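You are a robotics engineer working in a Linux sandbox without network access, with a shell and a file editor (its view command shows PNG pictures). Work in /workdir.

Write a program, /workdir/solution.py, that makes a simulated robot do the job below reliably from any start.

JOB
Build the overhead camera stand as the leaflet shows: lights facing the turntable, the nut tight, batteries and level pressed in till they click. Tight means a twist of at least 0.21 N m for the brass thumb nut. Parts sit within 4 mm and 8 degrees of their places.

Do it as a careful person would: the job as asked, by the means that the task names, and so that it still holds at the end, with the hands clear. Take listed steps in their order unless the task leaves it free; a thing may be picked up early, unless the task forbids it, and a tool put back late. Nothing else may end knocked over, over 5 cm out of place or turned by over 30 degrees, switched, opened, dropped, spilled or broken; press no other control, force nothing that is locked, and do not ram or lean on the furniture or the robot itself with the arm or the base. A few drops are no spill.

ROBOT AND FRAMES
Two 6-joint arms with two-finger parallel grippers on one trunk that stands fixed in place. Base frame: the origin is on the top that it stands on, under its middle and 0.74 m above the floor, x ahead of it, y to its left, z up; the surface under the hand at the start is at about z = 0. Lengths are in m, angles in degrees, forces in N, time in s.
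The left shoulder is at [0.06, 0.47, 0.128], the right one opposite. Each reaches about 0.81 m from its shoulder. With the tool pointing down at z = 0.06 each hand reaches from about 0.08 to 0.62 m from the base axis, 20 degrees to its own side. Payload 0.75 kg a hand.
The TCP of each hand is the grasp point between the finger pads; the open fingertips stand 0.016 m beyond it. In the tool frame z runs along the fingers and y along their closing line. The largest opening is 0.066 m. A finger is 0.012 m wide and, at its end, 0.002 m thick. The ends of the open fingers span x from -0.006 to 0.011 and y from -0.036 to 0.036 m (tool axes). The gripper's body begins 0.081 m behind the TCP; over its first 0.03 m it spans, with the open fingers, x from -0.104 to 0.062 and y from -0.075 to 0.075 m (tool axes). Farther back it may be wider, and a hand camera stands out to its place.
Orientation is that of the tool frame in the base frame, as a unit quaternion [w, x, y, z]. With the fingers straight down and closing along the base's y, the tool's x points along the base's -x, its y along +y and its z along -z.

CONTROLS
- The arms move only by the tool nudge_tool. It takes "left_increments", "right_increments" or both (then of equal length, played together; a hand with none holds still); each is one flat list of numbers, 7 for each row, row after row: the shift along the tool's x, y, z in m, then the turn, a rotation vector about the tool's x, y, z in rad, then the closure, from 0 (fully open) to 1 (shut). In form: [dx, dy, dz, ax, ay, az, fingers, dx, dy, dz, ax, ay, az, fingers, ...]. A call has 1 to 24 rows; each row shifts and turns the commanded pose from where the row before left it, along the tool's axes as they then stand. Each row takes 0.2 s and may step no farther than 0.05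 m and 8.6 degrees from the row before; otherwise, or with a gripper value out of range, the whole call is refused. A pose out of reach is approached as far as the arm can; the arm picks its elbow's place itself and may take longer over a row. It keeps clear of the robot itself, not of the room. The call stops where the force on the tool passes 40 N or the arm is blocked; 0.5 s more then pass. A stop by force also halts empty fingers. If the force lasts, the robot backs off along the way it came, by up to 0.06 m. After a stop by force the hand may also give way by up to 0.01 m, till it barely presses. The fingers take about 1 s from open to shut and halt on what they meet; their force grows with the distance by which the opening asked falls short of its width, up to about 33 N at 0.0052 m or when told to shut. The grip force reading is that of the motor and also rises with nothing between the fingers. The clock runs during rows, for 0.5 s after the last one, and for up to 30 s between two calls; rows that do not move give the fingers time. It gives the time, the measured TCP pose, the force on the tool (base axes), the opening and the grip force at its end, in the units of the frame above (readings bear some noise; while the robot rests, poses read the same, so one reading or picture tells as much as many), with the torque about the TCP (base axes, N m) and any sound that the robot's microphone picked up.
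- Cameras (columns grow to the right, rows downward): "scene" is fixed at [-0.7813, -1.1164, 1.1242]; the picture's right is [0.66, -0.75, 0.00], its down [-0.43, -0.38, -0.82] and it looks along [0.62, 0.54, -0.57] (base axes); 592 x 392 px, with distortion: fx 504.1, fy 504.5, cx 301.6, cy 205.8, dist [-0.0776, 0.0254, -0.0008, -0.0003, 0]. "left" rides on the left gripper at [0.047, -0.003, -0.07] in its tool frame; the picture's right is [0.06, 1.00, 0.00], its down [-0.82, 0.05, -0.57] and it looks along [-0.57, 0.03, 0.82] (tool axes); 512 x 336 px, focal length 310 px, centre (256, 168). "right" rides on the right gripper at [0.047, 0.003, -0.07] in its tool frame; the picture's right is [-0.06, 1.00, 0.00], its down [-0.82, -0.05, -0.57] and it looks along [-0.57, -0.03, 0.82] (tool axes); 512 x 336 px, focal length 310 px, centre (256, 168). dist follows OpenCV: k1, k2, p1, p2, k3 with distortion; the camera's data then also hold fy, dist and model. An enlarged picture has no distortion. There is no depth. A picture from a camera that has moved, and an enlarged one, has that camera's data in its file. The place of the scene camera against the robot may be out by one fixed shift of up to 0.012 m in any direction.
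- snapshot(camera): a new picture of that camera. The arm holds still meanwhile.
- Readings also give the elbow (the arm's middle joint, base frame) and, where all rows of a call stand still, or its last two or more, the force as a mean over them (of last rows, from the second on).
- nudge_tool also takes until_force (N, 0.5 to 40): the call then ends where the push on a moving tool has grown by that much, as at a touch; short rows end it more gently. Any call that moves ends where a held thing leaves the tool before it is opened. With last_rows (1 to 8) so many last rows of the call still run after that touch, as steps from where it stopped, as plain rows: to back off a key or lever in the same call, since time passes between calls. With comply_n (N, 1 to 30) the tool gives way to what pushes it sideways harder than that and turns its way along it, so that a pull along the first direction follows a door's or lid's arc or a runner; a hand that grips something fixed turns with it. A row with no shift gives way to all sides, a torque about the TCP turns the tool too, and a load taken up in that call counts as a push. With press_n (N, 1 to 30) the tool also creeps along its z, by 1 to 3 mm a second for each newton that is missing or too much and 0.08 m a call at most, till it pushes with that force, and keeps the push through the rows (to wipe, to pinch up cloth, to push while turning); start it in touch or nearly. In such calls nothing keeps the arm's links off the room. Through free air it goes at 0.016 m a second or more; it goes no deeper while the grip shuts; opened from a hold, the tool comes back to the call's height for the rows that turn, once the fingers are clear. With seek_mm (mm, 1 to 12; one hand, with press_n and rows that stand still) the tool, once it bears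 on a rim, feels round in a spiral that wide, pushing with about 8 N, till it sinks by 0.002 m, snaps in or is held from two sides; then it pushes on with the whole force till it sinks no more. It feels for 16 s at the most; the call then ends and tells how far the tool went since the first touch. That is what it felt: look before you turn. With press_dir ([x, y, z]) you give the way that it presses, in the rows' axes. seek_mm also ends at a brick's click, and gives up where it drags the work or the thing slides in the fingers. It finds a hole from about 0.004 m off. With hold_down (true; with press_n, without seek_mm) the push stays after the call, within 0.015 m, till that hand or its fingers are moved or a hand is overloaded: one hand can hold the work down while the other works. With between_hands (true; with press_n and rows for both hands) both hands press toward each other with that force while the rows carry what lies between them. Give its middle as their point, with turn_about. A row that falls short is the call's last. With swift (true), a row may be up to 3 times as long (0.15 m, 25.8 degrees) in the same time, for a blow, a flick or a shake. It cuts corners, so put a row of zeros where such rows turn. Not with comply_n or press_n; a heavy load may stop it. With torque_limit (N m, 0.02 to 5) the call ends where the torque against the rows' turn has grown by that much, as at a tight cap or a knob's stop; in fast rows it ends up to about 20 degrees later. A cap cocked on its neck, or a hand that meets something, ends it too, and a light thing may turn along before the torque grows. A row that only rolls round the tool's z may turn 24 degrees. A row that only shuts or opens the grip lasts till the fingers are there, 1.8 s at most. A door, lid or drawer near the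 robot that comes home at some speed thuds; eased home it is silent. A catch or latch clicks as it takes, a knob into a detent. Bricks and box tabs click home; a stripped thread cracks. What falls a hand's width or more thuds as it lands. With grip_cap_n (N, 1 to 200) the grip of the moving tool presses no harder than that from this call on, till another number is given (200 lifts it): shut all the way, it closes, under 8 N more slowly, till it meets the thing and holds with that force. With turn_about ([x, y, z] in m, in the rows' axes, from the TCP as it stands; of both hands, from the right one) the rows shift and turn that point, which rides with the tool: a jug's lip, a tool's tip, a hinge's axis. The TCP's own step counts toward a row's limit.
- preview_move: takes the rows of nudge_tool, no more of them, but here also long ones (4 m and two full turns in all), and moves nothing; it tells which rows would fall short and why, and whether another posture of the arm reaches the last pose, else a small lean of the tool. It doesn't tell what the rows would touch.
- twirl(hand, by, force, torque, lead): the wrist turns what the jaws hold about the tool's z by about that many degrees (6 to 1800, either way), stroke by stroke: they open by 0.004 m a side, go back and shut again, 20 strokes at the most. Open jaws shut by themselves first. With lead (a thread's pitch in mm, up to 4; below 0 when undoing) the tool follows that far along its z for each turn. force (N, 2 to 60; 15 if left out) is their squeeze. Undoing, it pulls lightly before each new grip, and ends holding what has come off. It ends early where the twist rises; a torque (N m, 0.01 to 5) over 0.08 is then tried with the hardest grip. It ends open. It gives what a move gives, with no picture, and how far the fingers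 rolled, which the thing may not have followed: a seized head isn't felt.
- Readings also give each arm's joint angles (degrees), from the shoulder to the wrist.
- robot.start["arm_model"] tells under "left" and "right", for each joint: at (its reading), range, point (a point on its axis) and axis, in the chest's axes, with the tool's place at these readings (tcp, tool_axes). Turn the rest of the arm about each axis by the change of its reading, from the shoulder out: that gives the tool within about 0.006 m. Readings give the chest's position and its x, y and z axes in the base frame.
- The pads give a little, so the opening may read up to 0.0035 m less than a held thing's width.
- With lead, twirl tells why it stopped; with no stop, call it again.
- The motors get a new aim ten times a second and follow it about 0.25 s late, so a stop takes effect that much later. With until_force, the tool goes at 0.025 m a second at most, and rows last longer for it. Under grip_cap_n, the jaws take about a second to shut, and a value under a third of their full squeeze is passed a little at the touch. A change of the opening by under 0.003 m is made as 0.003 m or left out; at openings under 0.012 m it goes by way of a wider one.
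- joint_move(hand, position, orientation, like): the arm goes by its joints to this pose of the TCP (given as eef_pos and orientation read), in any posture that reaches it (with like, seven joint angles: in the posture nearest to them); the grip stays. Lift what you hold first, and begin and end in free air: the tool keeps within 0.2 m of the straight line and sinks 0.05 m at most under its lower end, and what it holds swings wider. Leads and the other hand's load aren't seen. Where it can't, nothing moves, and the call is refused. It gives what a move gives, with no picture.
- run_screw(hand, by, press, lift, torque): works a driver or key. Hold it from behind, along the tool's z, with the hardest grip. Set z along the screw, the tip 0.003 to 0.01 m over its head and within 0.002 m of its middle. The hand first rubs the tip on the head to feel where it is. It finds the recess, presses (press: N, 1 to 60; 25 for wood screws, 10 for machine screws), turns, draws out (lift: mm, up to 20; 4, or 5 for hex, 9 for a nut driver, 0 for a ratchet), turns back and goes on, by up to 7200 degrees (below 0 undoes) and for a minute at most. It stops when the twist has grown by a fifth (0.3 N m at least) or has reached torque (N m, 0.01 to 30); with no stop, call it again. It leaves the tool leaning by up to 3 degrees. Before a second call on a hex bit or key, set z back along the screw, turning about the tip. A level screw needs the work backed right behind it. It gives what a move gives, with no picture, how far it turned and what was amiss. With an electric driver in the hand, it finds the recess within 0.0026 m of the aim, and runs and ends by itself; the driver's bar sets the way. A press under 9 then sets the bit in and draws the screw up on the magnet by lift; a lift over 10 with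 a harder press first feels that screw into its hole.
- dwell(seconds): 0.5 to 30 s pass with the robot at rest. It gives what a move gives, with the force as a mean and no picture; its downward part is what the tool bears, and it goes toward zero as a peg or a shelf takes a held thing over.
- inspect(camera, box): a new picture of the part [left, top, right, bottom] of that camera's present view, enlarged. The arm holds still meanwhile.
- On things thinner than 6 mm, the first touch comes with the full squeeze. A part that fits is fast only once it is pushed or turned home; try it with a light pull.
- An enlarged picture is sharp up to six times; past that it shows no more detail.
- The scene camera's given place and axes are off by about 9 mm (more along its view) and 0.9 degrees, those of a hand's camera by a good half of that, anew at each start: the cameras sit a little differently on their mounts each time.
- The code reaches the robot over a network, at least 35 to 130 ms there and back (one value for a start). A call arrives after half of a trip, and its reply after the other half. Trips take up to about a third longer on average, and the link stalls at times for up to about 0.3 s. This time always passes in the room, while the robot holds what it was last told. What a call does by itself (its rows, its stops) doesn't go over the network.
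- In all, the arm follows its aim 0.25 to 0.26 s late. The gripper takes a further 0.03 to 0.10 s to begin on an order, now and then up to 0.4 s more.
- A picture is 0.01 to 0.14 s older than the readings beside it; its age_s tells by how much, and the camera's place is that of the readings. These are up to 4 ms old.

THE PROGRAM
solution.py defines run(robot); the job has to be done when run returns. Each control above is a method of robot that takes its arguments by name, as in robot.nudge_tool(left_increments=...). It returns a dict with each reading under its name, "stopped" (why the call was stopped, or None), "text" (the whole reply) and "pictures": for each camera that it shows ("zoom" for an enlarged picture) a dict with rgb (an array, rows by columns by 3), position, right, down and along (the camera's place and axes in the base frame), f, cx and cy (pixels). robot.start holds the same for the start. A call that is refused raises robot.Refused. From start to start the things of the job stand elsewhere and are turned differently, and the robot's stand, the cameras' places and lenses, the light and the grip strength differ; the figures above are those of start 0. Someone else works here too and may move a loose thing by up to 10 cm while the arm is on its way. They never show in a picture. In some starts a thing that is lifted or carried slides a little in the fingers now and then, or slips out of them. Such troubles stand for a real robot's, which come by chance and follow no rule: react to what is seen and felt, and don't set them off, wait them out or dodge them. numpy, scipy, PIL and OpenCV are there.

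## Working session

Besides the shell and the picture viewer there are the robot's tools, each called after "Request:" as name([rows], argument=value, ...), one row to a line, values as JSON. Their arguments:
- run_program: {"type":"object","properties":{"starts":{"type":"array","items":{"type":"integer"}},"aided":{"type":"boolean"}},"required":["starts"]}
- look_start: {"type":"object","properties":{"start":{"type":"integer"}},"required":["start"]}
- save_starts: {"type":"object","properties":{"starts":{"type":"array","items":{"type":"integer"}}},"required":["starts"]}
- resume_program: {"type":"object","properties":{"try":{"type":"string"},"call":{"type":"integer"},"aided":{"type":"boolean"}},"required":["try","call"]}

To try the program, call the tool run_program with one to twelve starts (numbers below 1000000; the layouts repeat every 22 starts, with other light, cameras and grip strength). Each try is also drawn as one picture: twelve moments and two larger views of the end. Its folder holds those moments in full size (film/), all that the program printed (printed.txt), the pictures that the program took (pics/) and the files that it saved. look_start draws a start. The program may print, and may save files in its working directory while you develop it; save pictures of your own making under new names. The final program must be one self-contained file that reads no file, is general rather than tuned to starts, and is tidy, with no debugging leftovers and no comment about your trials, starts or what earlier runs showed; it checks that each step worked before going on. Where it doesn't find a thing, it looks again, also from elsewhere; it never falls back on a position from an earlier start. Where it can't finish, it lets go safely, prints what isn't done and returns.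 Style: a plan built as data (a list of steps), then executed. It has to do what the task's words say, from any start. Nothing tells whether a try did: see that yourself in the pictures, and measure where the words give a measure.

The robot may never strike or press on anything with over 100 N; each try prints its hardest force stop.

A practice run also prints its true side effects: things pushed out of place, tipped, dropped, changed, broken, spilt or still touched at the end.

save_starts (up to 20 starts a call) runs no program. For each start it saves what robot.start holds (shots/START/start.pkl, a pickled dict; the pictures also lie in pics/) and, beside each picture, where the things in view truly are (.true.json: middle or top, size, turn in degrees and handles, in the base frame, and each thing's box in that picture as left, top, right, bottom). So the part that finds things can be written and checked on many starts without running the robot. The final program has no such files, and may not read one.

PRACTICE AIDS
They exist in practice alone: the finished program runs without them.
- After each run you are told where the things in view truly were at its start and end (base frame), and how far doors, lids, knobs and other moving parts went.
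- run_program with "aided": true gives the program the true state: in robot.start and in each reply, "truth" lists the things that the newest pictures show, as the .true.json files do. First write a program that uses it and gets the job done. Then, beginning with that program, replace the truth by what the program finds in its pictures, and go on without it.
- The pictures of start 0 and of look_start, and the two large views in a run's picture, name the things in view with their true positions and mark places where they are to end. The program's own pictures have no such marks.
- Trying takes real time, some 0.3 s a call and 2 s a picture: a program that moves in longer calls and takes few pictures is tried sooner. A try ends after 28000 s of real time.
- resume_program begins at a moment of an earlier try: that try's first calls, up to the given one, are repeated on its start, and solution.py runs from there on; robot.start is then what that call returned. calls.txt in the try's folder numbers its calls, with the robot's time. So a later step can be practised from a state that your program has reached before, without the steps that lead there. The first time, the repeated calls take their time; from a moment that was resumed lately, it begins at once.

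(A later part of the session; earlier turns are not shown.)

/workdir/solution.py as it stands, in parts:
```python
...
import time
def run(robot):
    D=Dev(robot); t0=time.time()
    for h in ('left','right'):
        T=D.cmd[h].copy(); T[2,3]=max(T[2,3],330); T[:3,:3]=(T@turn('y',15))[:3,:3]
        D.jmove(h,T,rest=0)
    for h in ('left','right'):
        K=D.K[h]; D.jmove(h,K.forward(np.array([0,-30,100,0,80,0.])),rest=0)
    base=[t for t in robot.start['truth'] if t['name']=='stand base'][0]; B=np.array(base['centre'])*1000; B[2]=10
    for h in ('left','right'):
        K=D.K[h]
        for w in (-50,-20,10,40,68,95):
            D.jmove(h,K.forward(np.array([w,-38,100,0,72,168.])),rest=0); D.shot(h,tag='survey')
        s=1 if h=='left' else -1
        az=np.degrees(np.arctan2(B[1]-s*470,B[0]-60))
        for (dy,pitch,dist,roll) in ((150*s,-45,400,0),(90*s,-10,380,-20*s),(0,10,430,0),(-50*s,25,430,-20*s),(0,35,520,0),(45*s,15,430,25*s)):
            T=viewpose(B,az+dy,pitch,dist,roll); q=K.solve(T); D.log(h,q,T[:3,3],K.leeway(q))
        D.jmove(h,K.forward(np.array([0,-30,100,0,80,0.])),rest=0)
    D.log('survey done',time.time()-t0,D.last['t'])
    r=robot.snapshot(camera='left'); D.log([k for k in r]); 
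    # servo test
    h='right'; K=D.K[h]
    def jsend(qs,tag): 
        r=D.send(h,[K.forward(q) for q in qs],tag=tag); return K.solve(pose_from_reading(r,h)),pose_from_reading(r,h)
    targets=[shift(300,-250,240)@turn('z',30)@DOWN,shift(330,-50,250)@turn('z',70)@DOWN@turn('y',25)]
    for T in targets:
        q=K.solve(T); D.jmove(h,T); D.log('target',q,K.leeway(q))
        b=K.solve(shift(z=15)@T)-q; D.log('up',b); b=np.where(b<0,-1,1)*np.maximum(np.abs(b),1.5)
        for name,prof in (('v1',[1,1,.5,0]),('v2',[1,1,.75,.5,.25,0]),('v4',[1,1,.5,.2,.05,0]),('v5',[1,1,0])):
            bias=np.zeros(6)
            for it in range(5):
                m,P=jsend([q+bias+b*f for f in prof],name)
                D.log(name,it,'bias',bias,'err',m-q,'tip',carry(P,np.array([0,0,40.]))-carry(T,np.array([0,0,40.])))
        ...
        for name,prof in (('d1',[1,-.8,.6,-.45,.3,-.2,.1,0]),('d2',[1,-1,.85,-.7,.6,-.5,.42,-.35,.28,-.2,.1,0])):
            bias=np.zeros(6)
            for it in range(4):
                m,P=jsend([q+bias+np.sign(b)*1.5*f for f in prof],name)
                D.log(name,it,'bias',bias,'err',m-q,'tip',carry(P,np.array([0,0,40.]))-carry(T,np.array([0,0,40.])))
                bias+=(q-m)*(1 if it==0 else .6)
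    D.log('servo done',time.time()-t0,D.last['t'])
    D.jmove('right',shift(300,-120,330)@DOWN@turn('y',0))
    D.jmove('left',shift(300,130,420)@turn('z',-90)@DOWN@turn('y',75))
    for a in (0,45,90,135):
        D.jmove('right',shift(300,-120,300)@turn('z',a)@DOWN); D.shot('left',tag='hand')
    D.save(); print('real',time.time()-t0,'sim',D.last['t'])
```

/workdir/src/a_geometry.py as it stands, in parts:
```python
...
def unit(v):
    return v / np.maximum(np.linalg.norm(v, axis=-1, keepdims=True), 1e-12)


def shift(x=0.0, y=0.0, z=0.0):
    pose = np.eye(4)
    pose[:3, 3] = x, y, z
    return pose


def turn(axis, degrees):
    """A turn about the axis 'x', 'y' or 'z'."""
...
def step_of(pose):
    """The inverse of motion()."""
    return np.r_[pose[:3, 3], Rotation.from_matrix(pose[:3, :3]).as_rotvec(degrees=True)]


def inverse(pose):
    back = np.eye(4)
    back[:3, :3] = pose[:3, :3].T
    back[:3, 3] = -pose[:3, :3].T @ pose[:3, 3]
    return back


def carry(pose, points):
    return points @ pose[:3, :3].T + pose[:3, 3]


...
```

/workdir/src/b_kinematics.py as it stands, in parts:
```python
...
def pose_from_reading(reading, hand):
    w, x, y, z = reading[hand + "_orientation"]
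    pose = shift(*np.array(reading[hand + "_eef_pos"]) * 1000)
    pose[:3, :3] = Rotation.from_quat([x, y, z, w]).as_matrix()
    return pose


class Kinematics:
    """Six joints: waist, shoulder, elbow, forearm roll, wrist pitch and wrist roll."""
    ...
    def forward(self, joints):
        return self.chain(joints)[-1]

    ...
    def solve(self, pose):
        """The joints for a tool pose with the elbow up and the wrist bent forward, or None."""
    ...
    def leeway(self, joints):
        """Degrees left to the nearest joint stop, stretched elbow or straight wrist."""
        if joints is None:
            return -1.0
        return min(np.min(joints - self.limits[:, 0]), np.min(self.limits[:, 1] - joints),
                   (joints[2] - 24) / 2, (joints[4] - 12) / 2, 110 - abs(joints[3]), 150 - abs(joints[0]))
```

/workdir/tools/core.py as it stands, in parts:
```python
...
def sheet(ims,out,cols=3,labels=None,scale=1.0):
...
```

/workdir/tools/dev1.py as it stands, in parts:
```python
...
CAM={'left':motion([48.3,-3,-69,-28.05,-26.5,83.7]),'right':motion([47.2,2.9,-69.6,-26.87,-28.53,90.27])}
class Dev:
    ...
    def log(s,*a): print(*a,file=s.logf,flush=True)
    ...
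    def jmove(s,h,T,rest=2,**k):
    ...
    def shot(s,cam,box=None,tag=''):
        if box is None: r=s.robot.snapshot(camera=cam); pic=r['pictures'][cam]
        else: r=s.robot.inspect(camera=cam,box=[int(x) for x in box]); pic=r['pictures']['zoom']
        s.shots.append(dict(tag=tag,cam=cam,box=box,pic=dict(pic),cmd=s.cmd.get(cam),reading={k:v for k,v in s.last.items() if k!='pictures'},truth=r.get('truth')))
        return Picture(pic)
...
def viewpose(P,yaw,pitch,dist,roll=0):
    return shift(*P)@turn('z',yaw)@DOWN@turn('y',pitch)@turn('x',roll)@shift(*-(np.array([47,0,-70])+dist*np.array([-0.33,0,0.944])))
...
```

```bash
cd /workdir && python3 - <<'E'
s=open('solution.py').read()
s=s.replace("""        s=1 if h=='left' else -1
        az=np.degrees(np.arctan2(B[1]-s*470,B[0]-60))
        for (dy,pitch,dist,roll) in ((150*s,-45,400,0),(90*s,-10,380,-20*s),(0,10,430,0),(-50*s,25,430,-20*s),(0,35,520,0),(45*s,15,430,25*s)):
            T=viewpose(B,az+dy,pitch,dist,roll); q=K.solve(T); D.log(h,q,T[:3,3],K.leeway(q))
""","""        for q in cal_views(K,h,B,K.solve(D.cmd[h])):
            D.log(h,q); D.jmove(h,K.forward(q),rest=0); D.shot(h,tag='cal')
""")
s=s.replace("turn('y',25)]","turn('y',-25)]").replace("shift(300,130,420)@turn('z',-90)@DOWN@turn('y',75)","shift(290,110,390)@turn('z',-90)@DOWN@turn('y',-50)").replace("(T@turn('y',15))","(T@turn('y',-20))")
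s=s.replace("def run(robot):","""def cal_views(K,h,B,q0,n=7):
    rng=np.random.default_rng(0); C=[]
    for i in range(6000):
        T=viewpose(B,rng.uniform(-180,180),rng.uniform(-70,50),rng.uniform(330,560),rng.uniform(-45,45)); q=K.solve(T)
        if K.leeway(q)<8: continue
        P=carry(T,np.array([[0,0,16],[-104,0,-81],[62,0,-81],[0,75,-81],[0,-75,-81.]]))
        c=(T@CAM[h])[:3,3]
        if P[:,2].min()>320 and P[:,0].min()>90 and P[:,0].max()<520 and unit(c-B)[2]>0.68 and abs(q[3])<60: C.append(q)
    C=np.array(C); sc=np.array([1,1,1,.7,1,.25]); pick=[C[np.argmin(np.linalg.norm((C-q0)*sc,axis=1))]]
    while len(pick)<n: pick.append(C[np.argmax(np.min([np.linalg.norm((C-p)*sc,axis=1) for p in pick],0))])
    return sorted(pick,key=lambda q:-q[5])
def run(robot):""")
open('solution.py','w').write(s)
E
export OMP_NUM_THREADS=1; python3 - <<'E'
import sys; sys.path.insert(0,'/workdir'); sys.path.insert(0,'/workdir/tools')
from solution import *
st=pickle.load(open('/workdir/shots/0/start.pkl','rb'))
for h in('left','right'):
    K=Kinematics(st,h)
    for B in ([309,-63,10],[390,150,10]):
        V=cal_views(K,h,np.array(B,float),np.array([95,-38,100,0,72,168.]))
        for a,b in zip(V,V[1:]+[np.array([0,-30,100,0,80,0.])]): print(h,a,K.forward(a)[:3,3],min(K.forward(a+(b-a)*t)[2,3] for t in np.linspace(0,1,9)))
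K=Kinematics(st,'left'); print(K.solve(shift(290,110,390)@turn('z',-90)@DOWN@turn('y',-50)))
K=Kinematics(st,'right'); print(K.solve(shift(330,-50,250)@turn('z',70)@DOWN@turn('y',-25)))
E
```

```text
left [ 42.46   3.06  57.77  24.51  87.62 161.59] [324.01 116.02 415.9 ] 350.7564177805937
left [ 15.86 -16.76 100.21  50.62  75.16 142.46] [340.31 235.02 350.76] 329.1773689586702
left [ 67.36 -27.45 104.8    9.73  63.8   89.11] [160.02 151.37 334.3 ] 334.3007276950143
left [ 33.9   18.8   42.23  20.47 111.84 -65.38] [384.89 173.43 349.81] 337.27069377681505
left [  51.68  -29.96  109.61    6.86   53.07 -142.08] [258.34 188.26 337.27] 337.27069377681505
left [  21.74  -11.84   85.86   32.18   79.69 -153.18] [361.   237.16 366.3 ] 360.31501980324435
left [  75.81   -4.32   72.81  -13.21   74.75 -166.33] [209.14  59.88 386.11] 347.2085833761445
left [ 76.18   9.53  45.79 -21.73 108.16 158.58] [225.03  93.82 404.  ] 352.96667786008027
left [ 64.77 -31.14 102.6  -11.8   72.68 155.16] [221.7  218.42 352.97] 341.7819593990363
left [-27.07 -40.92 107.36  50.07  96.34 142.58] [267.03 404.61 388.1 ] 388.1022604931462
left [ 14.02   7.03  45.24  34.17 111.9  131.74] [392.28 279.6  434.87] 336.1622446129106
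left [  80.23   25.24   41.42  -43.31  113.46 -123.73] [258.24  60.25 338.47] 338.4711252527792
left [  37.99  -50.1   117.41   -2.69   66.17 -138.32] [246.69 335.08 344.77] 333.8630531754054
left [ -11.62    0.67   76.18   36.45   98.51 -161.87] [439.25 428.05 333.86] 333.8630531754054
right [ 65.74 -31.06  94.52  -2.81  75.91 166.08] [ 189.94 -204.82  398.42] 398.4171487259445
right [ 74.66   6.13  40.11  -7.28 109.37 151.61] [ 186.22 -100.31  446.31] 351.0372935068078
right [ -0.5   12.91  63.69  53.   106.86 138.83] [ 448.93 -320.55  351.04] 351.0372935068078
right [-12.91 -46.01 114.04  56.14 103.18  84.77] [ 195.89 -335.26  374.11] 359.26014428796725
right [  82.47   -6.41   70.48  -25.34   92.08 -145.75] [ 193.06 -115.95  398.33] 380.81180557140124
right [   9.72    8.54   49.9    31.28  109.91 -149.04] [ 423.58 -308.64  400.15] 332.82465895809344
right [  35.05  -48.4   120.5    16.89   61.78 -166.45] [ 229.35 -288.63  332.82] 332.82465895809344
right [ 34.09  11.87  66.66  38.43  69.39 155.2 ] [419.28 -86.34 339.2 ] 329.51573140408
right [ 68.8   -5.53  87.35   0.16  52.41 131.58] [229.92 -30.66 335.6 ] 335.59984342028326
right [ 75.2   21.75  41.61  -5.75  86.87 109.99] [215.71  41.09 346.19] 329.3800542925191
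right [ 22.47  17.02  54.08  49.69 103.35  40.43] [ 397.   -170.    360.46] 316.9963183814688
right [ 73.42 -13.43  94.15 -27.73  61.   -79.69] [ 253.68 -104.65  344.93] 344.92793110585103
right [  77.85   12.74   54.06  -22.41   75.02 -158.07] [241.03  21.19 381.79] 370.5129313318389
right [  39.91  -14.76   92.74   21.78   55.2  -163.07] [ 341.86 -154.85  370.51] 347.2085833761445
[ 41.96  -7.24  80.71  36.78  72.06 -48.53]
[ 54.71  11.38  74.61   6.82  69.93 -16.27]
```

Request:
run_program(starts=[0,3,16], aided=true)

```text
start 0: the program ran to its end; ended at 227 s after 147 calls; force stops 0; side effects: none; picture: runs/008_start0/film.png
truly, at the start (base frame, m): stand base middle [0.309, -0.063, 0.031], turned -88.0 degrees; turntable middle [0.075, -0.29, 0.014], turned 117.0 degrees; camera column middle [0.255, 0.37, 0.1], turned -93.0 degrees; camera arm middle [0.369, 0.149, 0.009], turned 93.0 degrees; small camera middle [0.487, -0.317, 0.025], turned 124.0 degrees; light post middle [0.2, 0.373, 0.046], turned -93.0 degrees; panel light middle [0.41, 0.428, 0.025], turned -120.0 degrees; daylight diffuser middle [0.278, -0.425, 0.038], turned -66.0 degrees; light post middle [0.309, 0.367, 0.046], turned -93.0 degrees; panel light middle [0.316, 0.243, 0.025], turned -170.0 degrees; daylight diffuser middle [0.318, -0.407, 0.038], turned -66.0 degrees; white bounce card middle [0.358, -0.388, 0.049], turned -66.0 degrees; black bounce card middle [0.398, -0.37, 0.049], turned -66.0 degrees; brass thumb nut middle [0.461, 0.026, 0.008], turned 109.0 degrees; light battery middle [0.041, 0.144, 0.007], turned 117.0 degrees; post block middle [0.255, 0.37, 0.015], turned -3.0 degrees
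truly, at the end (base frame, m): stand base middle [0.309, -0.063, 0.031], turned -88.0 degrees; turntable middle [0.075, -0.29, 0.014], turned 117.0 degrees; camera column middle [0.255, 0.37, 0.1], turned -93.0 degrees; camera arm middle [0.369, 0.149, 0.009], turned 93.0 degrees; small camera middle [0.487, -0.317, 0.025], turned 124.0 degrees; light post middle [0.2, 0.373, 0.046], turned -93.0 degrees; panel light middle [0.41, 0.428, 0.025], turned -120.0 degrees; daylight diffuser middle [0.278, -0.425, 0.038], turned -66.0 degrees; light post middle [0.309, 0.367, 0.046], turned -93.0 degrees; panel light middle [0.316, 0.243, 0.025], turned -170.0 degrees; daylight diffuser middle [0.318, -0.407, 0.038], turned -66.0 degrees; white bounce card middle [0.358, -0.388, 0.049], turned -66.0 degrees; black bounce card middle [0.398, -0.37, 0.049], turned -66.0 degrees; brass thumb nut middle [0.461, 0.026, 0.008], turned 109.0 degrees; bubble level middle [0.391, -0.266, 0.008], turned -7.0 degrees; light battery middle [0.041, 0.144, 0.007], turned 117.0 degrees
real 261.78732800483704 sim 226.6

start 3: the program ran to its end; ended at 242 s after 147 calls; force stops 0; side effects: none; picture: runs/008_start3/film.png
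truly, at the start (base frame, m): stand base middle [0.258, -0.057, 0.031], turned 19.0 degrees; turntable middle [0.179, -0.339, 0.014], turned -14.0 degrees; camera column middle [0.278, 0.339, 0.1], turned -95.0 degrees; camera arm middle [0.338, 0.17, 0.009], turned -86.0 degrees; small camera middle [0.311, -0.509, 0.025], turned 61.0 degrees; light post middle [0.223, 0.344, 0.046], turned -95.0 degrees; panel light middle [0.354, 0.427, 0.025], turned -85.0 degrees; daylight diffuser middle [0.308, -0.404, 0.038], turned -92.0 degrees; light post middle [0.332, 0.334, 0.046], turned -95.0 degrees; panel light middle [0.573, 0.234, 0.025], turned 0.0 degrees; daylight diffuser middle [0.352, -0.406, 0.038], turned -92.0 degrees; white bounce card middle [0.396, -0.407, 0.049], turned -92.0 degrees; black bounce card middle [0.439, -0.409, 0.049], turned -92.0 degrees; brass thumb nut middle [0.349, -0.288, 0.008], turned 166.0 degrees; bubble level middle [0.533, -0.307, 0.008], turned 126.0 degrees; light battery middle [0.473, 0.142, 0.007], turned -178.0 degrees
truly, at the end (base frame, m): stand base middle [0.258, -0.057, 0.031], turned 19.0 degrees; turntable middle [0.179, -0.339, 0.014], turned -14.0 degrees; camera column middle [0.278, 0.339, 0.1], turned -95.0 degrees; camera arm middle [0.338, 0.17, 0.009], turned -86.0 degrees; small camera middle [0.311, -0.509, 0.025], turned 61.0 degrees; light post middle [0.223, 0.344, 0.046], turned -95.0 degrees; panel light middle [0.354, 0.427, 0.025], turned -85.0 degrees; daylight diffuser middle [0.308, -0.404, 0.038], turned -92.0 degrees; light post middle [0.332, 0.334, 0.046], turned -95.0 degrees; daylight diffuser middle [0.352, -0.406, 0.038], turned -92.0 degrees; white bounce card middle [0.396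, -0.407, 0.049], turned -92.0 degrees; black bounce card middle [0.439, -0.409, 0.049], turned -92.0 degrees; brass thumb nut middle [0.349, -0.288, 0.008], turned 166.0 degrees; bubble level middle [0.533, -0.307, 0.008], turned 126.0 degrees; light battery middle [0.473, 0.142, 0.007], turned -178.0 degrees; light battery middle [0.091, 0.24, 0.007], turned 58.0 degrees
real 278.67244005203247 sim 241.8

start 16: the program ran to its end; ended at 232 s after 147 calls; force stops 0; side effects: none; picture: runs/008_start16/film.png
truly, at the start (base frame, m): stand base middle [0.281, 0.116, 0.031], turned -94.0 degrees; turntable middle [0.101, -0.146, 0.014], turned 85.0 degrees; camera column middle [0.364, 0.57, 0.1], turned -57.0 degrees; camera arm middle [0.268, 0.354, 0.009], turned -87.0 degrees; small camera middle [0.349, -0.112, 0.025], turned 173.0 degrees; light post middle [0.318, 0.539, 0.046], turned -57.0 degrees; panel light middle [0.225, 0.487, 0.025], turned 140.0 degrees; daylight diffuser middle [0.231, -0.244, 0.038], turned -92.0 degrees; light post middle [0.41, 0.6, 0.046], turned -57.0 degrees; panel light middle [0.104, 0.329, 0.025], turned 80.0 degrees; daylight diffuser middle [0.275, -0.246, 0.038], turned -92.0 degrees; white bounce card middle [0.319, -0.248, 0.049], turned -92.0 degrees; black bounce card middle [0.363, -0.249, 0.049], turned -92.0 degrees; brass thumb nut middle [0.092, -0.288, 0.008], turned 87.0 degrees; bubble level middle [0.113, 0.225, 0.008], turned -124.0 degrees; light battery middle [0.057, 0.607, 0.007], turned -123.0 degrees
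truly, at the end (base frame, m): stand base middle [0.281, 0.116, 0.031], turned -94.0 degrees; turntable middle [0.101, -0.146, 0.014], turned 85.0 degrees; camera column middle [0.364, 0.57, 0.1], turned -57.0 degrees; camera arm middle [0.268, 0.354, 0.009], turned -87.0 degrees; small camera middle [0.349, -0.112, 0.025], turned 173.0 degrees; light post middle [0.318, 0.539, 0.046], turned -57.0 degrees; panel light middle [0.225, 0.487, 0.025], turned 140.0 degrees; daylight diffuser middle [0.231, -0.244, 0.038], turned -92.0 degrees; light post middle [0.41, 0.6, 0.046], turned -57.0 degrees; panel light middle [0.104, 0.329, 0.025], turned 80.0 degrees; daylight diffuser middle [0.275, -0.246, 0.038], turned -92.0 degrees; white bounce card middle [0.319, -0.248, 0.049], turned -92.0 degrees; black bounce card middle [0.363, -0.249, 0.049], turned -92.0 degrees; brass thumb nut middle [0.092, -0.288, 0.008], turned 87.0 degrees; bubble level middle [0.113, 0.225, 0.008], turned -124.0 degrees; light battery middle [0.057, 0.607, 0.007], turned -123.0 degrees
real 268.2548542022705 sim 231.5
```

```bash
cd /workdir; for k in 0 3 16; do stat -c '%w %y' runs/008_start$k/log.txt; done; cat runs/008_start0/log.txt | cut -c1-200 | sed -n 15,140p
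```

```text
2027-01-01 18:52:20.242311615 +0000 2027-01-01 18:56:25.606323345 +0000
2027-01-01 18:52:19.070311559 +0000 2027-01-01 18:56:39.654324016 +0000
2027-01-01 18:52:13.362311286 +0000 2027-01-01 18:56:24.486778174 +0000
survey done 111.65225553512573 86.1
['stopped', 'text', 'taken', 'truth', 'pictures']
target [42.51 -6.5  95.14 -0.   91.36 12.51] 34.63681985556795
up [ 0.    0.14 -3.02 -0.    2.88  0.  ]
v1 0 bias [0. 0. 0. 0. 0. 0.] err [ 1.01  0.9  -0.13 -1.15  0.24  0.86] tip [-0.16  1.13 -4.39]
v1 1 bias [-1.01 -0.9   0.13  1.15 -0.24 -0.86] err [ 0.05  0.03 -0.22 -0.1   0.25  0.03] tip [ 0.02 -0.18  1.  ]
v1 2 bias [-1.04 -0.92  0.26  1.21 -0.39 -0.88] err [-0.35  0.04 -0.14  0.36  0.04 -0.14] tip [ 0.66 -0.09  0.5 ]
v1 3 bias [-0.83 -0.94  0.34  0.99 -0.41 -0.79] err [ 0.2   0.15 -0.16 -0.26  0.02  0.29] tip [0.52 0.57 0.  ]
v1 4 bias [-0.95 -1.03  0.44  1.15 -0.43 -0.96] err [ 0.19  0.13 -0.11 -0.05  0.13  0.28] tip [-0.56  0.7  -0.2 ]
v1 down6 from rest [-0.31 -0.22  0.2   0.2  -0.09 -0.21] tip [ 0.06 -1.15 -5.8 ]
v1 down6 redo [-0.16 -0.17  0.11  0.05 -0.09 -0.18] tip [ 0.26 -0.7  -5.6 ]
v2 0 bias [0. 0. 0. 0. 0. 0.] err [ 0.81  1.   -0.2  -1.04  0.41  0.52] tip [ 0.09  0.39 -4.58]
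v2 1 bias [-0.81 -1.    0.2   1.04 -0.41 -0.52] err [ 0.07 -0.19 -0.06 -0.16 -0.05  0.41] tip [ 0.33 -0.04  1.4 ]
v2 2 bias [-0.85 -0.88  0.23  1.14 -0.38 -0.77] err [-0.1  -0.02 -0.02 -0.   -0.22  0.1 ] tip [1.13 0.22 0.2 ]
v2 3 bias [-0.79 -0.87  0.24  1.14 -0.25 -0.83] err [-0.1  -0.17  0.26  0.05 -0.25 -0.11] tip [ 0.06 -0.4  -0.4 ]
v2 4 bias [-0.73 -0.77  0.09  1.11 -0.1  -0.76] err [ 0.07  0.42 -0.47  0.06  0.41 -0.08] tip [0.09 0.96 0.1 ]
v2 down6 from rest [-0.03 -0.23  0.33  0.15 -0.3  -0.19] tip [-0.56  0.08 -6.4 ]
v2 down6 redo [ 0.01  0.07 -0.19 -0.   -0.14  0.22] tip [ 1.03  1.02 -5.4 ]
v4 0 bias [0. 0. 0. 0. 0. 0.] err [ 0.7   1.12 -0.32 -1.    0.25  0.66] tip [ 1.34  0.99 -4.69]
v4 1 bias [-0.7  -1.12  0.32  1.   -0.25 -0.66] err [ 0.07 -0.17  0.11 -0.21 -0.09  0.05] tip [ 0.08 -0.54  0.4 ]
v4 2 bias [-0.74 -1.02  0.25  1.12 -0.2  -0.69] err [ 0.04  0.03 -0.02 -0.05  0.14  0.02] tip [-0.36 -0.3  -0.1 ]
v4 3 bias [-0.77 -1.04  0.26  1.15 -0.28 -0.71] err [-0.08  0.1  -0.2   0.05  0.21  0.01] tip [ 0.22 -0.12  0.5 ]
v4 4 bias [-0.72 -1.1   0.38  1.12 -0.4  -0.71] err [ 0.05 -0.06  0.08  0.   -0.02 -0.08] tip [-0.4  0.  -0.1]
v4 down6 from rest [-0.14  0.02 -0.2   0.05  0.02 -0.15] tip [ 0.96  0.1  -5.1 ]
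v4 down6 redo [-0.06 -0.23  0.21 -0.06 -0.34  0.03] tip [ 0.61 -0.26 -5.8 ]
v5 0 bias [0. 0. 0. 0. 0. 0.] err [ 0.52  1.3  -0.75 -1.05  0.65  0.59] tip [ 2.38  0.29 -3.48]
v5 1 bias [-0.52 -1.3   0.75  1.05 -0.65 -0.59] err [ 0.23 -0.1   0.07 -0.15 -0.02  0.32] tip [-0.7   0.24  0.2 ]
v5 2 bias [-0.66 -1.24  0.7   1.14 -0.64 -0.78] err [ 0.24 -0.2   0.35 -0.16 -0.46  0.21] tip [-0.27  0.66 -0.7 ]
v5 3 bias [-0.8  -1.12  0.49  1.23 -0.37 -0.91] err [ 0.09  0.06 -0.03  0.05  0.07  0.08] tip [-0.58  0.48 -0.2 ]
v5 4 bias [-0.86 -1.16  0.51  1.2  -0.41 -0.95] err [-0.2  -0.12  0.05  0.2  -0.04 -0.21] tip [ 0.06 -0.35  0.4 ]
v5 down6 from rest [-0.27 -0.25  0.14  0.3  -0.3  -0.29] tip [ 0.47  0.05 -5.3 ]
v5 down6 redo [ 0.07 -0.11  0.27 -0.15 -0.21 -0.06] tip [-0.1  -0.46 -6.8 ]
d1 0 bias [0. 0. 0. 0. 0. 0.] err [ 0.45  0.36  0.46 -1.11  0.03  0.52] tip [ 0.29 -2.57 -4.39]
d1 1 bias [-0.45 -0.36 -0.46  1.11 -0.03 -0.52] err [-0.11  0.18 -0.18  0.05 -0.16 -0.12] tip [ 1.46  0.8  -0.1 ]
d1 2 bias [-0.39 -0.47 -0.35  1.08  0.07 -0.45] err [-0.02  0.21 -0.11 -0.05  0.06  0.08] tip [ 0.54  0.1  -0.6 ]
d1 3 bias [-0.38 -0.6  -0.28  1.11  0.03 -0.5 ] err [ 0.09 -0.06  0.01  0.2  -0.05  0.18] tip [-0.84  1.05  0.3 ]
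d2 0 bias [0. 0. 0. 0. 0. 0.] err [ 0.37  0.44  0.41 -1.01 -0.06  0.44] tip [ 0.77 -2.19 -4.59]
d2 1 bias [-0.37 -0.44 -0.41  1.01  0.06 -0.44] err [ 0.04 -0.04  0.01  0.05  0.14  0.02] tip [-0.78 -0.12  0.2 ]
d2 2 bias [-0.39 -0.41 -0.42  0.97 -0.03 -0.46] err [-0.09 -0.01 -0.01 -0.1   0.07 -0.11] tip [ 0.42 -0.88  0.1 ]
d2 3 bias [-0.34 -0.4  -0.41  1.04 -0.07 -0.39] err [ 0.15 -0.13  0.19 -0.05 -0.17  0.03] tip [-0.62  0.32 -0.3 ]
target [ 54.71  11.38  74.61   6.82  69.93 -16.27] 25.304282808818122
up [ 0.    0.31 -3.31 -0.12  2.98  0.37]
v1 0 bias [0. 0. 0. 0. 0. 0.] err [ 0.61  1.4   0.3  -1.39  0.03  0.85] tip [  0.25   0.44 -15.27]
v1 1 bias [-0.61 -1.4  -0.3   1.39 -0.03 -0.85] err [ 0.21 -0.02 -0.38 -0.31  0.38 -0.01] tip [-0.8   0.22  1.98]
v1 2 bias [-0.74 -1.39 -0.07  1.57 -0.26 -0.85] err [ 0.04  0.19 -0.49 -0.19  0.27  0.12] tip [0.8  0.55 1.2 ]
v1 3 bias [-0.76 -1.5   0.23  1.69 -0.43 -0.92] err [-0.08  0.18 -0.1   0.18  0.04 -0.09] tip [ 0.28  0.4  -0.92]
v1 4 bias [-0.72 -1.61  0.28  1.58 -0.45 -0.86] err [ 0.09  0.1  -0.16 -0.07  0.25 -0.12] tip [-0.66  0.08 -0.26]
v1 down6 from rest [-0.03 -0.39  0.66  0.11 -0.73 -0.16] tip [-0.06 -0.03 -5.76]
v1 down6 redo [-0.24 -0.28  0.56  0.17 -0.37 -0.2 ] tip [ 0.82 -1.62 -6.66]
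v2 0 bias [0. 0. 0. 0. 0. 0.] err [ 0.61  1.44 -0.05 -1.52  0.02  0.89] tip [  1.44   1.26 -13.3 ]
v2 1 bias [-0.61 -1.44  0.05  1.52 -0.02 -0.89] err [ 0.14  0.15 -0.07  0.    0.24 -0.35] tip [-1.36  0.35 -1.29]
stopped t: 165.9
left_eef_pos: [0.3427, 0.4697, 0.3481]
left_orientation: [0.261, 0.0, 0.965, -0.004]
left_wrist_force: [0.0, -0.3, -0.6]
left_torque: [0.02, 0.05, -0.02]
left_finger_gap: 0.066
left_gripper_force: 0.1
left_joint angles: [-0.4, -30.2, 0.0, 100.0, 0.7, 80.0, -0.4]
left_elbow: [-0.0391, 0.4688, 0.4171]
right_eef_pos: [0.3291, -0.0499, 0.2489]
right_orientation: [0.174, -0.562, 0.799, 0.124]
right_wrist_force: [2.8, 6.4, 2.7]
right_torque: [-0.1, 0.05, -0.07]
right_finger_gap: 0.066
right_gripper_force: 0.1
right_joint angles: [54.8, 11.6, 0.0, 74.5, 6.9, 70.2, -16.4]
right_elbow: [0.1289, -0.3729, 0.4101]
right joints allow a turn about the tool's z of: [190.0, -150.0]
chest position: [-0.0, 0.0, 0.128]
chest axes: [[1.0, 0.0, 0.0], [0.0, 1.0, 0.0], [0.0, 0.0, 1.0]]
v2 2 bias [-0.69 -1.53  0.09  1.52 -0.16 -0.67] err [ 0.03  0.16 -0.1   0.15  0.32 -0.22] tip [-1.13 -0.03 -1.2 ]
v2 3 bias [-0.71 -1.62  0.15  1.43 -0.35 -0.54] err [-0.7  -1.9   0.33  1.3  -0.49 -0.19] tip [-0.12 -2.45 16.22]
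v2 4 bias [-0.29 -0.48 -0.05  0.65 -0.06 -0.43] err [-0.13 -0.79 -0.02  0.45  0.06  0.16] tip [-1.23 -0.76  7.35]
v2 down6 from rest [-0.29 -0.7   0.74  0.41 -0.84 -0.11] tip [ 0.78 -0.88 -3.24]
v2 down6 redo [-0.35 -0.29  0.42  0.5  -0.65 -0.61] tip [ 1.54 -0.2  -5.01]
v4 0 bias [0. 0. 0. 0. 0. 0.] err [-0.08 -0.16  0.37  0.15 -0.48  0.07] tip [ 0.35  0.18 -0.21]
v4 1 bias [ 0.08  0.16 -0.37 -0.15  0.48 -0.07] err [-0.03 -0.15  0.13 -0.01 -0.06 -0.09] tip [ 0.05 -0.57  0.52]
v4 2 bias [ 0.1   0.25 -0.45 -0.14  0.51 -0.02] err [-0.01 -0.1  -0.03 -0.01  0.17  0.03] tip [-0.31 -0.62  0.79]
v4 3 bias [ 0.1   0.31 -0.43 -0.13  0.41 -0.03] err [ 0.02 -0.12  0.23 -0.07 -0.19  0.12] tip [-0.03 -0.28 -0.18]
v4 4 bias [ 0.09  0.38 -0.57 -0.09  0.53 -0.11] err [ 0.03  0.06 -0.06  0.17  0.11 -0.14] tip [-0.84  0.41 -0.22]
v4 down6 from rest [-0.06  0.15 -0.22  0.05  0.23 -0.03] tip [ 0.33 -0.06 -6.14]
v4 down6 redo [ 0.12  0.02  0.02 -0.23  0.09 -0.09] tip [-0.36 -0.24 -6.55]
v5 0 bias [0. 0. 0. 0. 0. 0.] err [ 0.02 -0.39  0.59 -0.03 -0.43  0.27] tip [-0.6  -0.79  0.16]
v5 1 bias [-0.02  0.39 -0.59  0.03  0.43 -0.27] err [ 0.13 -0.08 -0.13 -0.38  0.1   0.21] tip [ 0.21 -0.27  1.3 ]
v5 2 bias [-0.1   0.44 -0.51  0.26  0.37 -0.39] err [ 0.1  -0.18  0.24 -0.18 -0.02  0.23] tip [-0.75 -0.78 -0.13]
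v5 3 bias [-0.16  0.55 -0.65  0.36  0.38 -0.53] err [-0.1   0.02  0.15  0.06 -0.38 -0.03] tip [ 1.18  0.42 -0.53]
v5 4 bias [-0.1   0.54 -0.74  0.33  0.61 -0.51] err [-0.08  0.09 -0.2   0.25  0.44 -0.06] tip [-0.74 -0.48 -0.07]
v5 down6 from rest [-0.25 -0.07  0.12  0.53 -0.37 -0.49] tip [ 0.82  0.62 -5.37]
v5 down6 redo [-0.22  0.02 -0.15  0.16  0.06 -0.22] tip [ 1.4  -0.43 -5.17]
d1 0 bias [0. 0. 0. 0. 0. 0.] err [-0.36 -0.77  1.11  0.09 -0.75 -0.23] tip [ 1.32 -3.3   0.52]
d1 1 bias [ 0.36  0.77 -1.11 -0.09  0.75  0.23] err [ 0.09 -0.33 -0.17  0.02  0.11  0.24] tip [-1.    0.22  3.91]
d1 2 bias [ 0.3   0.96 -1.01 -0.1   0.69  0.09] err [ 0.02  0.18  0.13 -0.08 -0.13  0.03] tip [ 0.27  0.18 -2.36]
d1 3 bias [ 0.29  0.85 -1.09 -0.05  0.76  0.07] err [ 0.08 -0.17  0.03 -0.24  0.35  0.16] tip [-0.88 -1.48  0.62]
d2 0 bias [0. 0. 0. 0. 0. 0.] err [-0.26 -1.06  1.13 -0.01 -0.5   0.08] tip [-0.05 -4.21  2.52]
d2 1 bias [ 0.26  1.06 -1.13  0.01  0.5  -0.08] err [ 0.    0.18 -0.34  0.3  -0.13 -0.25] tip [0.15 2.26 1.11]
d2 2 bias [ 0.25  0.95 -0.92 -0.17  0.58  0.07] err [-0.14  0.09  0.09 -0.13  0.06 -0.11] tip [ 1.22 -1.28 -1.58]
d2 3 bias [ 0.34  0.9  -0.98 -0.1   0.54  0.13] err [-0.06  0.03 -0.13 -0.1   0.18 -0.01] tip [ 0.64 -0.68  0.27]
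servo done 245.36260104179382 212.4
```

```bash
cd /workdir && export OMP_NUM_THREADS=1 && cat > /tmp/t8.py <<'E'
import sys; sys.path.insert(0,'/workdir/tools')
from core import *
for k in (0,16):
    d=pickle.load(open(f'runs/008_start{k}/shots.pkl','rb')); st=d['start']
    for h in('left','right'):
        K=Kinematics(st,h); print(k,h,st[h+'_orientation'],st[h+'_eef_pos'])
        n=0
        for i,c in enumerate(d['calls']):
            if c['hand']!=h: continue
            M=pose_from_reading(c['reading'],h); n+=1
            if n<22: print(i,'world X',step_of(M@inverse(c['cmd'])),' dpos',M[:3,3]-c['cmd'][:3,3],'dq',K.solve(M)-K.solve(c['cmd']))
E
python3 /tmp/t8.py | cut -c1-190
```

```text
0 left [-0.009, 0.001, 1.0, 0.003] [0.4105, 0.3704, 0.2444]
0 world X [-7.7   2.5  -2.09  0.39  1.25 -0.1 ]  dpos [ 0.1 -0.5 -8.6] dq [ 0.03  0.48  0.93  0.06 -0.11 -0.04]
2 world X [ 1.84 -6.07  2.43 -0.28 -0.13  0.16]  dpos [-0.27 -3.4   0.89] dq [ 0.89 -0.07 -0.09 -0.29  0.03  1.1 ]
4 world X [-8.1  -5.04 10.03 -1.26 -0.19 -0.77]  dpos [-0.35  0.19 -3.9 ] dq [-2.05  0.15  0.36  2.8   0.34 -2.14]
5 world X [-5.58 -1.27  4.35 -0.79 -0.52 -0.65]  dpos [-1.51  1.55 -2.85] dq [-2.67 -0.02  0.49  3.17 -0.11 -2.65]
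6 world X [-2.05 -3.35  2.56 -0.56 -0.22 -0.03]  dpos [-3.27  0.4  -1.75] dq [-1.39 -0.64  0.69  1.51 -0.04 -1.02]
7 world X [ 5.17 -6.24 -0.28 -0.4  -0.36  0.53]  dpos [-1.31 -0.38 -1.25] dq [ 0.52 -0.57  0.77 -0.56 -0.62  1.15]
8 world X [-0.57  3.49 -6.54  0.6  -0.13  0.21]  dpos [-2.55  0.21 -2.85] dq [ 1.52 -0.41  0.66 -1.7   0.07  1.34]
9 world X [ 3.32  3.39 -6.73  0.56 -0.56  0.35]  dpos [-1.94  0.38 -3.05] dq [ 1.94 -0.24  0.61 -2.25 -0.01  1.77]
10 world X [ 8.24  5.45 -7.76  0.73 -1.44  0.06]  dpos [-2.15  0.3  -4.45] dq [ 2.51  0.14  0.44 -2.91  0.34  1.71]
11 world X [-2.35  4.33 -3.74  0.77 -0.2   0.12]  dpos [-4.01 -0.62 -1.1 ] dq [ 0.9  -0.3   0.28 -1.13  0.15  0.67]
12 world X [ 0.98  5.27 -3.96  0.76  0.03 -0.41]  dpos [ 2.79 -1.82 -1.06] dq [ 0.42  0.9  -1.03 -0.78  0.29  0.24]
13 world X [ 2.92 -0.25 -2.64  0.61 -0.08  0.75]  dpos [ 0.48 -1.77 -0.8 ] dq [ 0.73  0.55 -0.5  -1.33  0.26  1.6 ]
14 world X [-3.49 -0.46 -1.76  0.57  0.18  0.29]  dpos [-3.29 -2.03 -1.21] dq [ 0.67 -0.22  0.49 -0.52 -0.04  0.74]
15 world X [ 3.08  1.03 -2.64  0.55 -0.15  0.43]  dpos [ 0.76 -0.26 -0.17] dq [ 0.51  0.28 -0.35 -1.28  0.32  1.1 ]
16 world X [ 0.47  3.37 -5.53  0.48 -0.25  0.17]  dpos [-1.8   1.34 -2.  ] dq [ 0.22 -0.54  0.75 -0.63 -0.34  0.05]
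17 world X [-3.38  3.66 -4.76  0.79  0.21  0.43]  dpos [-2.44 -0.08 -4.71] dq [ 0.58  0.17  0.43 -0.59  0.43  0.9 ]
18 world X [-1.98  4.71 -2.49  0.35 -0.3  -0.74]  dpos [ 1.34 -2.2   1.9 ] dq [ 0.47  0.28 -0.5  -0.21 -0.01 -0.4 ]
19 world X [-2.62  2.31  1.06 -0.15 -0.38 -0.75]  dpos [ 1.23 -1.3   2.09] dq [-0.15  0.11 -0.36  0.6  -0.12 -0.81]
111 world X [ 0.28  6.79 -6.53  0.93  0.06  0.33]  dpos [ 0.1  2.1 -5.1] dq [ 0.08 -0.23  0.77 -0.82 -0.02  0.26]
0 right [-0.012, 0.002, 1.0, 0.005] [0.387, -0.6269, 0.2007]
1 world X [-1.43  9.19  3.51  0.45  1.13 -0.29]  dpos [ 1.8  4.7 -9.1] dq [ 1.09  0.14  1.42 -0.55 -0.56  1.19]
3 world X [-2.11 -2.47 -0.06 -0.39  0.45  0.13]  dpos [1.73 0.7  0.39] dq [ 0.51  0.62 -0.65 -0.53  0.48  0.22]
20 world X [-10.11  -3.98  -2.34  -0.18  -0.16   0.89]  dpos [-0.85  1.21  0.4 ] dq [-0.86 -0.35  0.21  1.3  -0.08 -1.64]
21 world X [-5.42 -0.36 -1.67  0.06 -0.41  0.61]  dpos [-1.11  1.75 -0.65] dq [-0.96 -0.53  0.51  1.45 -0.19 -1.29]
22 world X [-0.32  3.79  1.8   0.31  0.24 -0.5 ]  dpos [-3.57 -1.1  -2.55] dq [-0.69 -0.51  0.61  0.29  0.23 -0.07]
23 world X [ 3.14 -1.88 -4.89 -0.35 -0.23 -0.62]  dpos [-3.01 -2.92 -1.05] dq [ 0.06 -0.77  0.68 -0.79 -0.07  0.44]
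24 world X [ 4.64 -2.53 -6.82 -0.51 -0.49 -0.34]  dpos [-0.55 -0.51 -1.95] dq [ 1.14 -0.32  0.61 -1.63 -0.31  1.03]
25 world X [  2.14  -7.   -12.48  -1.16  -0.79  -0.07]  dpos [-3.74  1.02 -5.95] dq [ 3.06 -0.08  0.91 -3.19  0.04  2.36]
26 world X [  6.47  -3.92 -11.27  -0.95  -1.01  -0.31]  dpos [-1.75  2.6  -7.45] dq [ 1.97  0.47  0.83 -2.38 -0.21  1.7 ]
27 world X [ -2.83  -7.99 -14.12  -1.17  -0.43   0.31]  dpos [-4.74  1.22 -8.62] dq [ 2.22 -0.28  1.61 -1.95 -0.33  1.41]
28 world X [  1.78  -6.   -10.78  -1.42  -0.56  -0.3 ]  dpos [-3.12  4.21 -6.61] dq [ 1.35  0.66  0.45 -1.59  0.2   0.59]
29 world X [ 1.43 -6.04 -5.96 -1.29 -0.23 -0.33]  dpos [-1.83 -0.65  2.96] dq [ 0.28 -0.37 -0.74 -1.13  0.31  0.91]
30 world X [-2.4  -4.89 -1.67 -0.69  0.07  0.18]  dpos [-0.89  0.26  2.09] dq [ 0.82  0.19 -0.9  -0.71  0.08  0.72]
31 world X [ 0.21 -5.06 -9.98 -1.24  0.13 -0.83]  dpos [-2.58 -0.6  -5.07] dq [ 1.27 -0.16  0.92 -1.36  0.08  1.63]
32 world X [  1.75  -7.71 -11.8   -1.5   -0.28  -0.58]  dpos [-1.36  0.85 -7.93] dq [ 0.67  0.5   0.9  -0.93  0.45  0.82]
33 world X [-2.04 -3.15 -7.69 -1.01  0.16 -0.27]  dpos [-2.38  1.94 -3.45] dq [ 0.86 -0.62  1.25 -1.32 -0.49  0.27]
34 world X [-0.93 -4.28 -5.   -0.93 -0.01 -0.15]  dpos [-1.75  0.53 -0.32] dq [ 2.03  0.1  -0.37 -2.46  0.27  2.26]
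35 world X [-10.7   -7.42  -6.55  -0.63   0.09   1.02]  dpos [-1.87  2.6  -2.01] dq [ 0.86 -0.39  0.63 -0.47 -0.14 -0.37]
36 world X [-1.29 -7.91 -9.18 -1.14 -0.19  0.02]  dpos [-2.  -3.  -3.3] dq [ 0.44 -0.25  0.91 -0.96 -0.02  0.41]
37 world X [ -0.53  -4.96 -11.25  -1.53  -0.05   0.13]  dpos [-0.2  2.2 -4.4] dq [ 1.01  0.9  -0.13 -1.15  0.24  0.86]
38 world X [ -0.59  -5.73 -10.74  -1.64  -0.03   0.14]  dpos [-0.15  2.08 -3.47] dq [ 1.06  0.93 -0.35 -1.25  0.49  0.89]
16 left [-0.009, 0.0, 1.0, 0.002] [0.3502, 0.4369, 0.2436]
0 world X [-9.13  1.87  1.23  0.22  1.59  0.08]  dpos [-0.7  1.1 -6.9] dq [-0.23  0.52  0.62  0.06  0.46 -0.17]
2 world X [ 2.67 -3.13  1.33  0.02  0.2   0.36]  dpos [ 0.93 -1.1   0.29] dq [ 0.55  0.32 -0.34 -0.48  0.23  0.87]
4 world X [-5.84 -1.14  4.02 -0.49  0.05 -0.58]  dpos [ 1.25 -0.31 -1.9 ] dq [-0.46  0.19  0.11  0.99  0.09 -0.82]
5 world X [-7.57 -0.74  4.72 -0.64 -0.07 -0.74]  dpos [ 0.69  0.65 -2.55] dq [-1.27  0.22  0.21  1.85  0.05 -1.64]
6 world X [ 0.64 -1.98  3.04 -0.46  0.03  0.28]  dpos [-1.97  2.8  -1.65] dq [-1.63 -0.17  0.34  1.33  0.03 -1.04]
7 world X [-4.03  1.44 -0.57  0.19  0.57  0.17]  dpos [-1.31  1.12 -2.45] dq [-0.11 -0.09  0.26 -0.11  0.43  0.02]
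8 world X [ 1.9   0.45 -1.47  0.11 -0.1   0.43]  dpos [-1.05  1.71 -0.45] dq [ 0.37 -0.36  0.27 -0.72  0.08  0.68]
9 world X [ 3.24  2.46 -1.92  0.21 -0.41  0.33]  dpos [-0.94  1.88  0.05] dq [ 0.97 -0.31  0.12 -1.32  0.25  0.98]
10 world X [ 4.93  3.28 -3.21  0.39 -0.53  0.63]  dpos [-0.95  0.9  -1.55] dq [ 1.7   0.01  0.1  -2.1   0.37  1.91]
11 world X [-2.1   2.34 -0.06  0.65  0.52  0.14]  dpos [ 0.45 -0.69 -0.72] dq [ 0.29  0.55 -0.93 -0.35  0.58  0.86]
12 world X [-2.21  2.05  1.99  0.05  0.06 -0.28]  dpos [0.06 0.51 2.03] dq [-0.09  0.3  -0.59  0.01  0.5   0.02]
13 world X [-0.76  7.79 -8.38  1.23 -0.04  0.44]  dpos [-2.22  1.81 -4.8 ] dq [ 0.73  0.05  0.7  -0.73  0.42  0.97]
14 world X [ 5.38 -0.35 -1.57  0.34 -0.37  0.48]  dpos [ 0.24 -0.81  1.64] dq [ 0.88  0.   -0.46 -0.65 -0.26  1.09]
15 world X [-1.09  4.37 -4.37  0.8  -0.    0.35]  dpos [-1.81  0.29 -2.8 ] dq [ 0.42  0.18  0.32 -0.42  0.48  0.45]
16 world X [ 1.31  3.19 -4.39  0.89  0.32  0.15]  dpos [ 2.55 -1.55 -1.73] dq [ 0.63  0.8  -0.89 -0.91  0.32  0.65]
17 world X [ 2.7  -2.37  1.75 -0.1  -0.13  0.51]  dpos [-0.78  0.14  1.67] dq [ 1.03 -0.04 -0.28 -1.05  0.12  1.31]
18 world X [-5.54  2.46  0.57 -0.06 -0.54 -0.88]  dpos [-1.97 -2.42  3.31] dq [ 0.29 -0.43 -0.21  0.32  0.1  -0.54]
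19 world X [-5.61  3.04 -0.02 -0.01 -0.6  -0.83]  dpos [-2.47 -1.9   3.49] dq [ 0.12 -0.59 -0.11  0.37  0.11 -0.67]
111 world X [-1.01  6.91 -6.08  1.15  0.13  0.47]  dpos [-1.   1.5 -4.6] dq [ 0.4  -0.22  0.55 -1.24  0.07  0.86]
16 right [-0.01, 0.003, 1.0, 0.0] [0.3947, -0.4697, 0.2022]
1 world X [-6.99 -1.07  1.6   0.06  1.14  0.  ]  dpos [-0.5 -1.4 -6.8] dq [-0.34  0.31  0.82  0.17  0.01 -0.31]
3 world X [ 1.76  0.18  1.37  0.06 -0.02 -0.22]  dpos [-0.17 -1.5   0.99] dq [-0.4   0.02 -0.21  0.14  0.17 -0.15]
20 world X [-6.88  2.34  5.4   0.74 -0.26  0.72]  dpos [-0.25  0.41 -2.1 ] dq [-1.47 -0.03  0.28  2.13  0.14 -1.7 ]
21 world X [-9.35  0.09  3.31  0.53 -0.25  0.88]  dpos [-0.61  0.05 -1.95] dq [-1.77 -0.07  0.33  2.38  0.05 -2.2 ]
22 world X [ 0.9   6.59  6.99  0.91  0.07 -0.48]  dpos [-3.37 -2.4  -2.45] dq [-1.92 -0.36  0.5   1.69  0.27 -0.92]
23 world X [-4.91 -2.26 -3.26 -0.32  0.15  0.03]  dpos [-3.61  0.18 -1.75] dq [ 0.66 -0.61  0.56 -0.68  0.26  0.43]
24 world X [-0.97 -3.99 -5.34 -0.6  -0.13 -0.21]  dpos [-2.95 -0.71 -1.65] dq [ 1.47 -0.41  0.4  -1.66  0.33  1.29]
25 world X [ 4.64 -2.04 -4.07 -0.36 -0.49 -0.56]  dpos [-0.94 -1.08 -1.35] dq [ 1.49 -0.24  0.33 -1.98  0.09  1.62]
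26 world X [ 6.86 -3.34 -5.24 -0.46 -1.28 -0.14]  dpos [-2.65 -0.2  -2.95] dq [ 2.68  0.12  0.28 -3.01  0.24  2.02]
27 world X [ -3.79 -13.19  -9.27  -1.56  -0.28   0.26]  dpos [-5.21 -2.53 -6.28] dq [ 1.11 -0.3   0.79 -1.53  0.64  0.93]
28 world X [-1.25 -7.04 -7.89 -1.25 -0.42 -0.1 ]  dpos [-4.19  1.2  -5.4 ] dq [ 1.12 -0.06  0.7  -1.46  0.    0.65]
29 world X [ 1.72 -7.38 -7.17 -1.37 -0.01  0.04]  dpos [ 1.81  1.43 -2.75] dq [ 0.58  0.67 -0.89 -1.38  0.14  0.85]
30 world X [ 0.19 -1.86 -1.22 -1.05  0.43 -0.87]  dpos [ 0.3  -0.88 -0.87] dq [ 0.05  0.03 -0.12 -0.52  0.2   1.19]
31 world X [ 0.05 -1.31 -5.13 -1.09  0.54 -0.47]  dpos [ 2.31  2.3  -6.19] dq [ 0.38  0.98 -0.46 -0.9   0.28  0.9 ]
32 world X [-0.16 -0.87 -2.79 -0.64  0.03 -0.3 ]  dpos [-0.96  2.05 -0.81] dq [ 1.15  0.44 -0.42 -1.65  0.35  1.63]
33 world X [-2.57 -7.39 -8.64 -1.22 -0.21  0.07]  dpos [-4.07  1.54 -7.41] dq [ 0.86  0.24  0.9  -0.79  0.19  0.48]
34 world X [-5.15 -6.02 -3.65 -0.57 -0.    0.77]  dpos [0.54 2.44 0.59] dq [ 0.75  0.24 -0.31 -0.48  0.16 -0.22]
35 world X [-6.82 -5.87 -2.44 -0.27 -0.16  1.  ]  dpos [0.33 1.8  0.69] dq [ 0.27  0.   -0.09  0.14 -0.07 -0.79]
36 world X [-2.58 -7.09 -6.04 -0.78 -0.21  0.27]  dpos [-2.3 -2.4 -1.6] dq [ 0.4  -0.39  0.73 -0.71  0.03  0.12]
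37 world X [ 0.75 -1.92 -7.4  -1.   -0.27  0.02]  dpos [-0.3  2.4 -1.7] dq [ 0.9   0.58 -0.3  -0.91  0.21  0.86]
38 world X [ 0.81 -1.98 -6.55 -1.06 -0.01 -0.07]  dpos [ 0.42  2.16 -1.83] dq [ 0.73  0.78 -0.5  -0.8   0.41  0.78]
```

```bash
cd /workdir
export OMP_NUM_THREADS=1 && python3 - <<'E'
import sys; sys.path.insert(0,'/workdir/tools')
from core import *
d=pickle.load(open('runs/008_start16/shots.pkl','rb'))
sheet([s['pic']['rgb'] for s in d['shots'] if s['tag']=='survey'],'m1.png',3,labels=list(range(12)))
sheet([(255*(s['pic']['rgb']/255.)**.6).astype(np.uint8) for s in d['shots'] if s['tag']=='hand'],'m2.png',2,scale=1.5)
E
```

```text
(no output)
```

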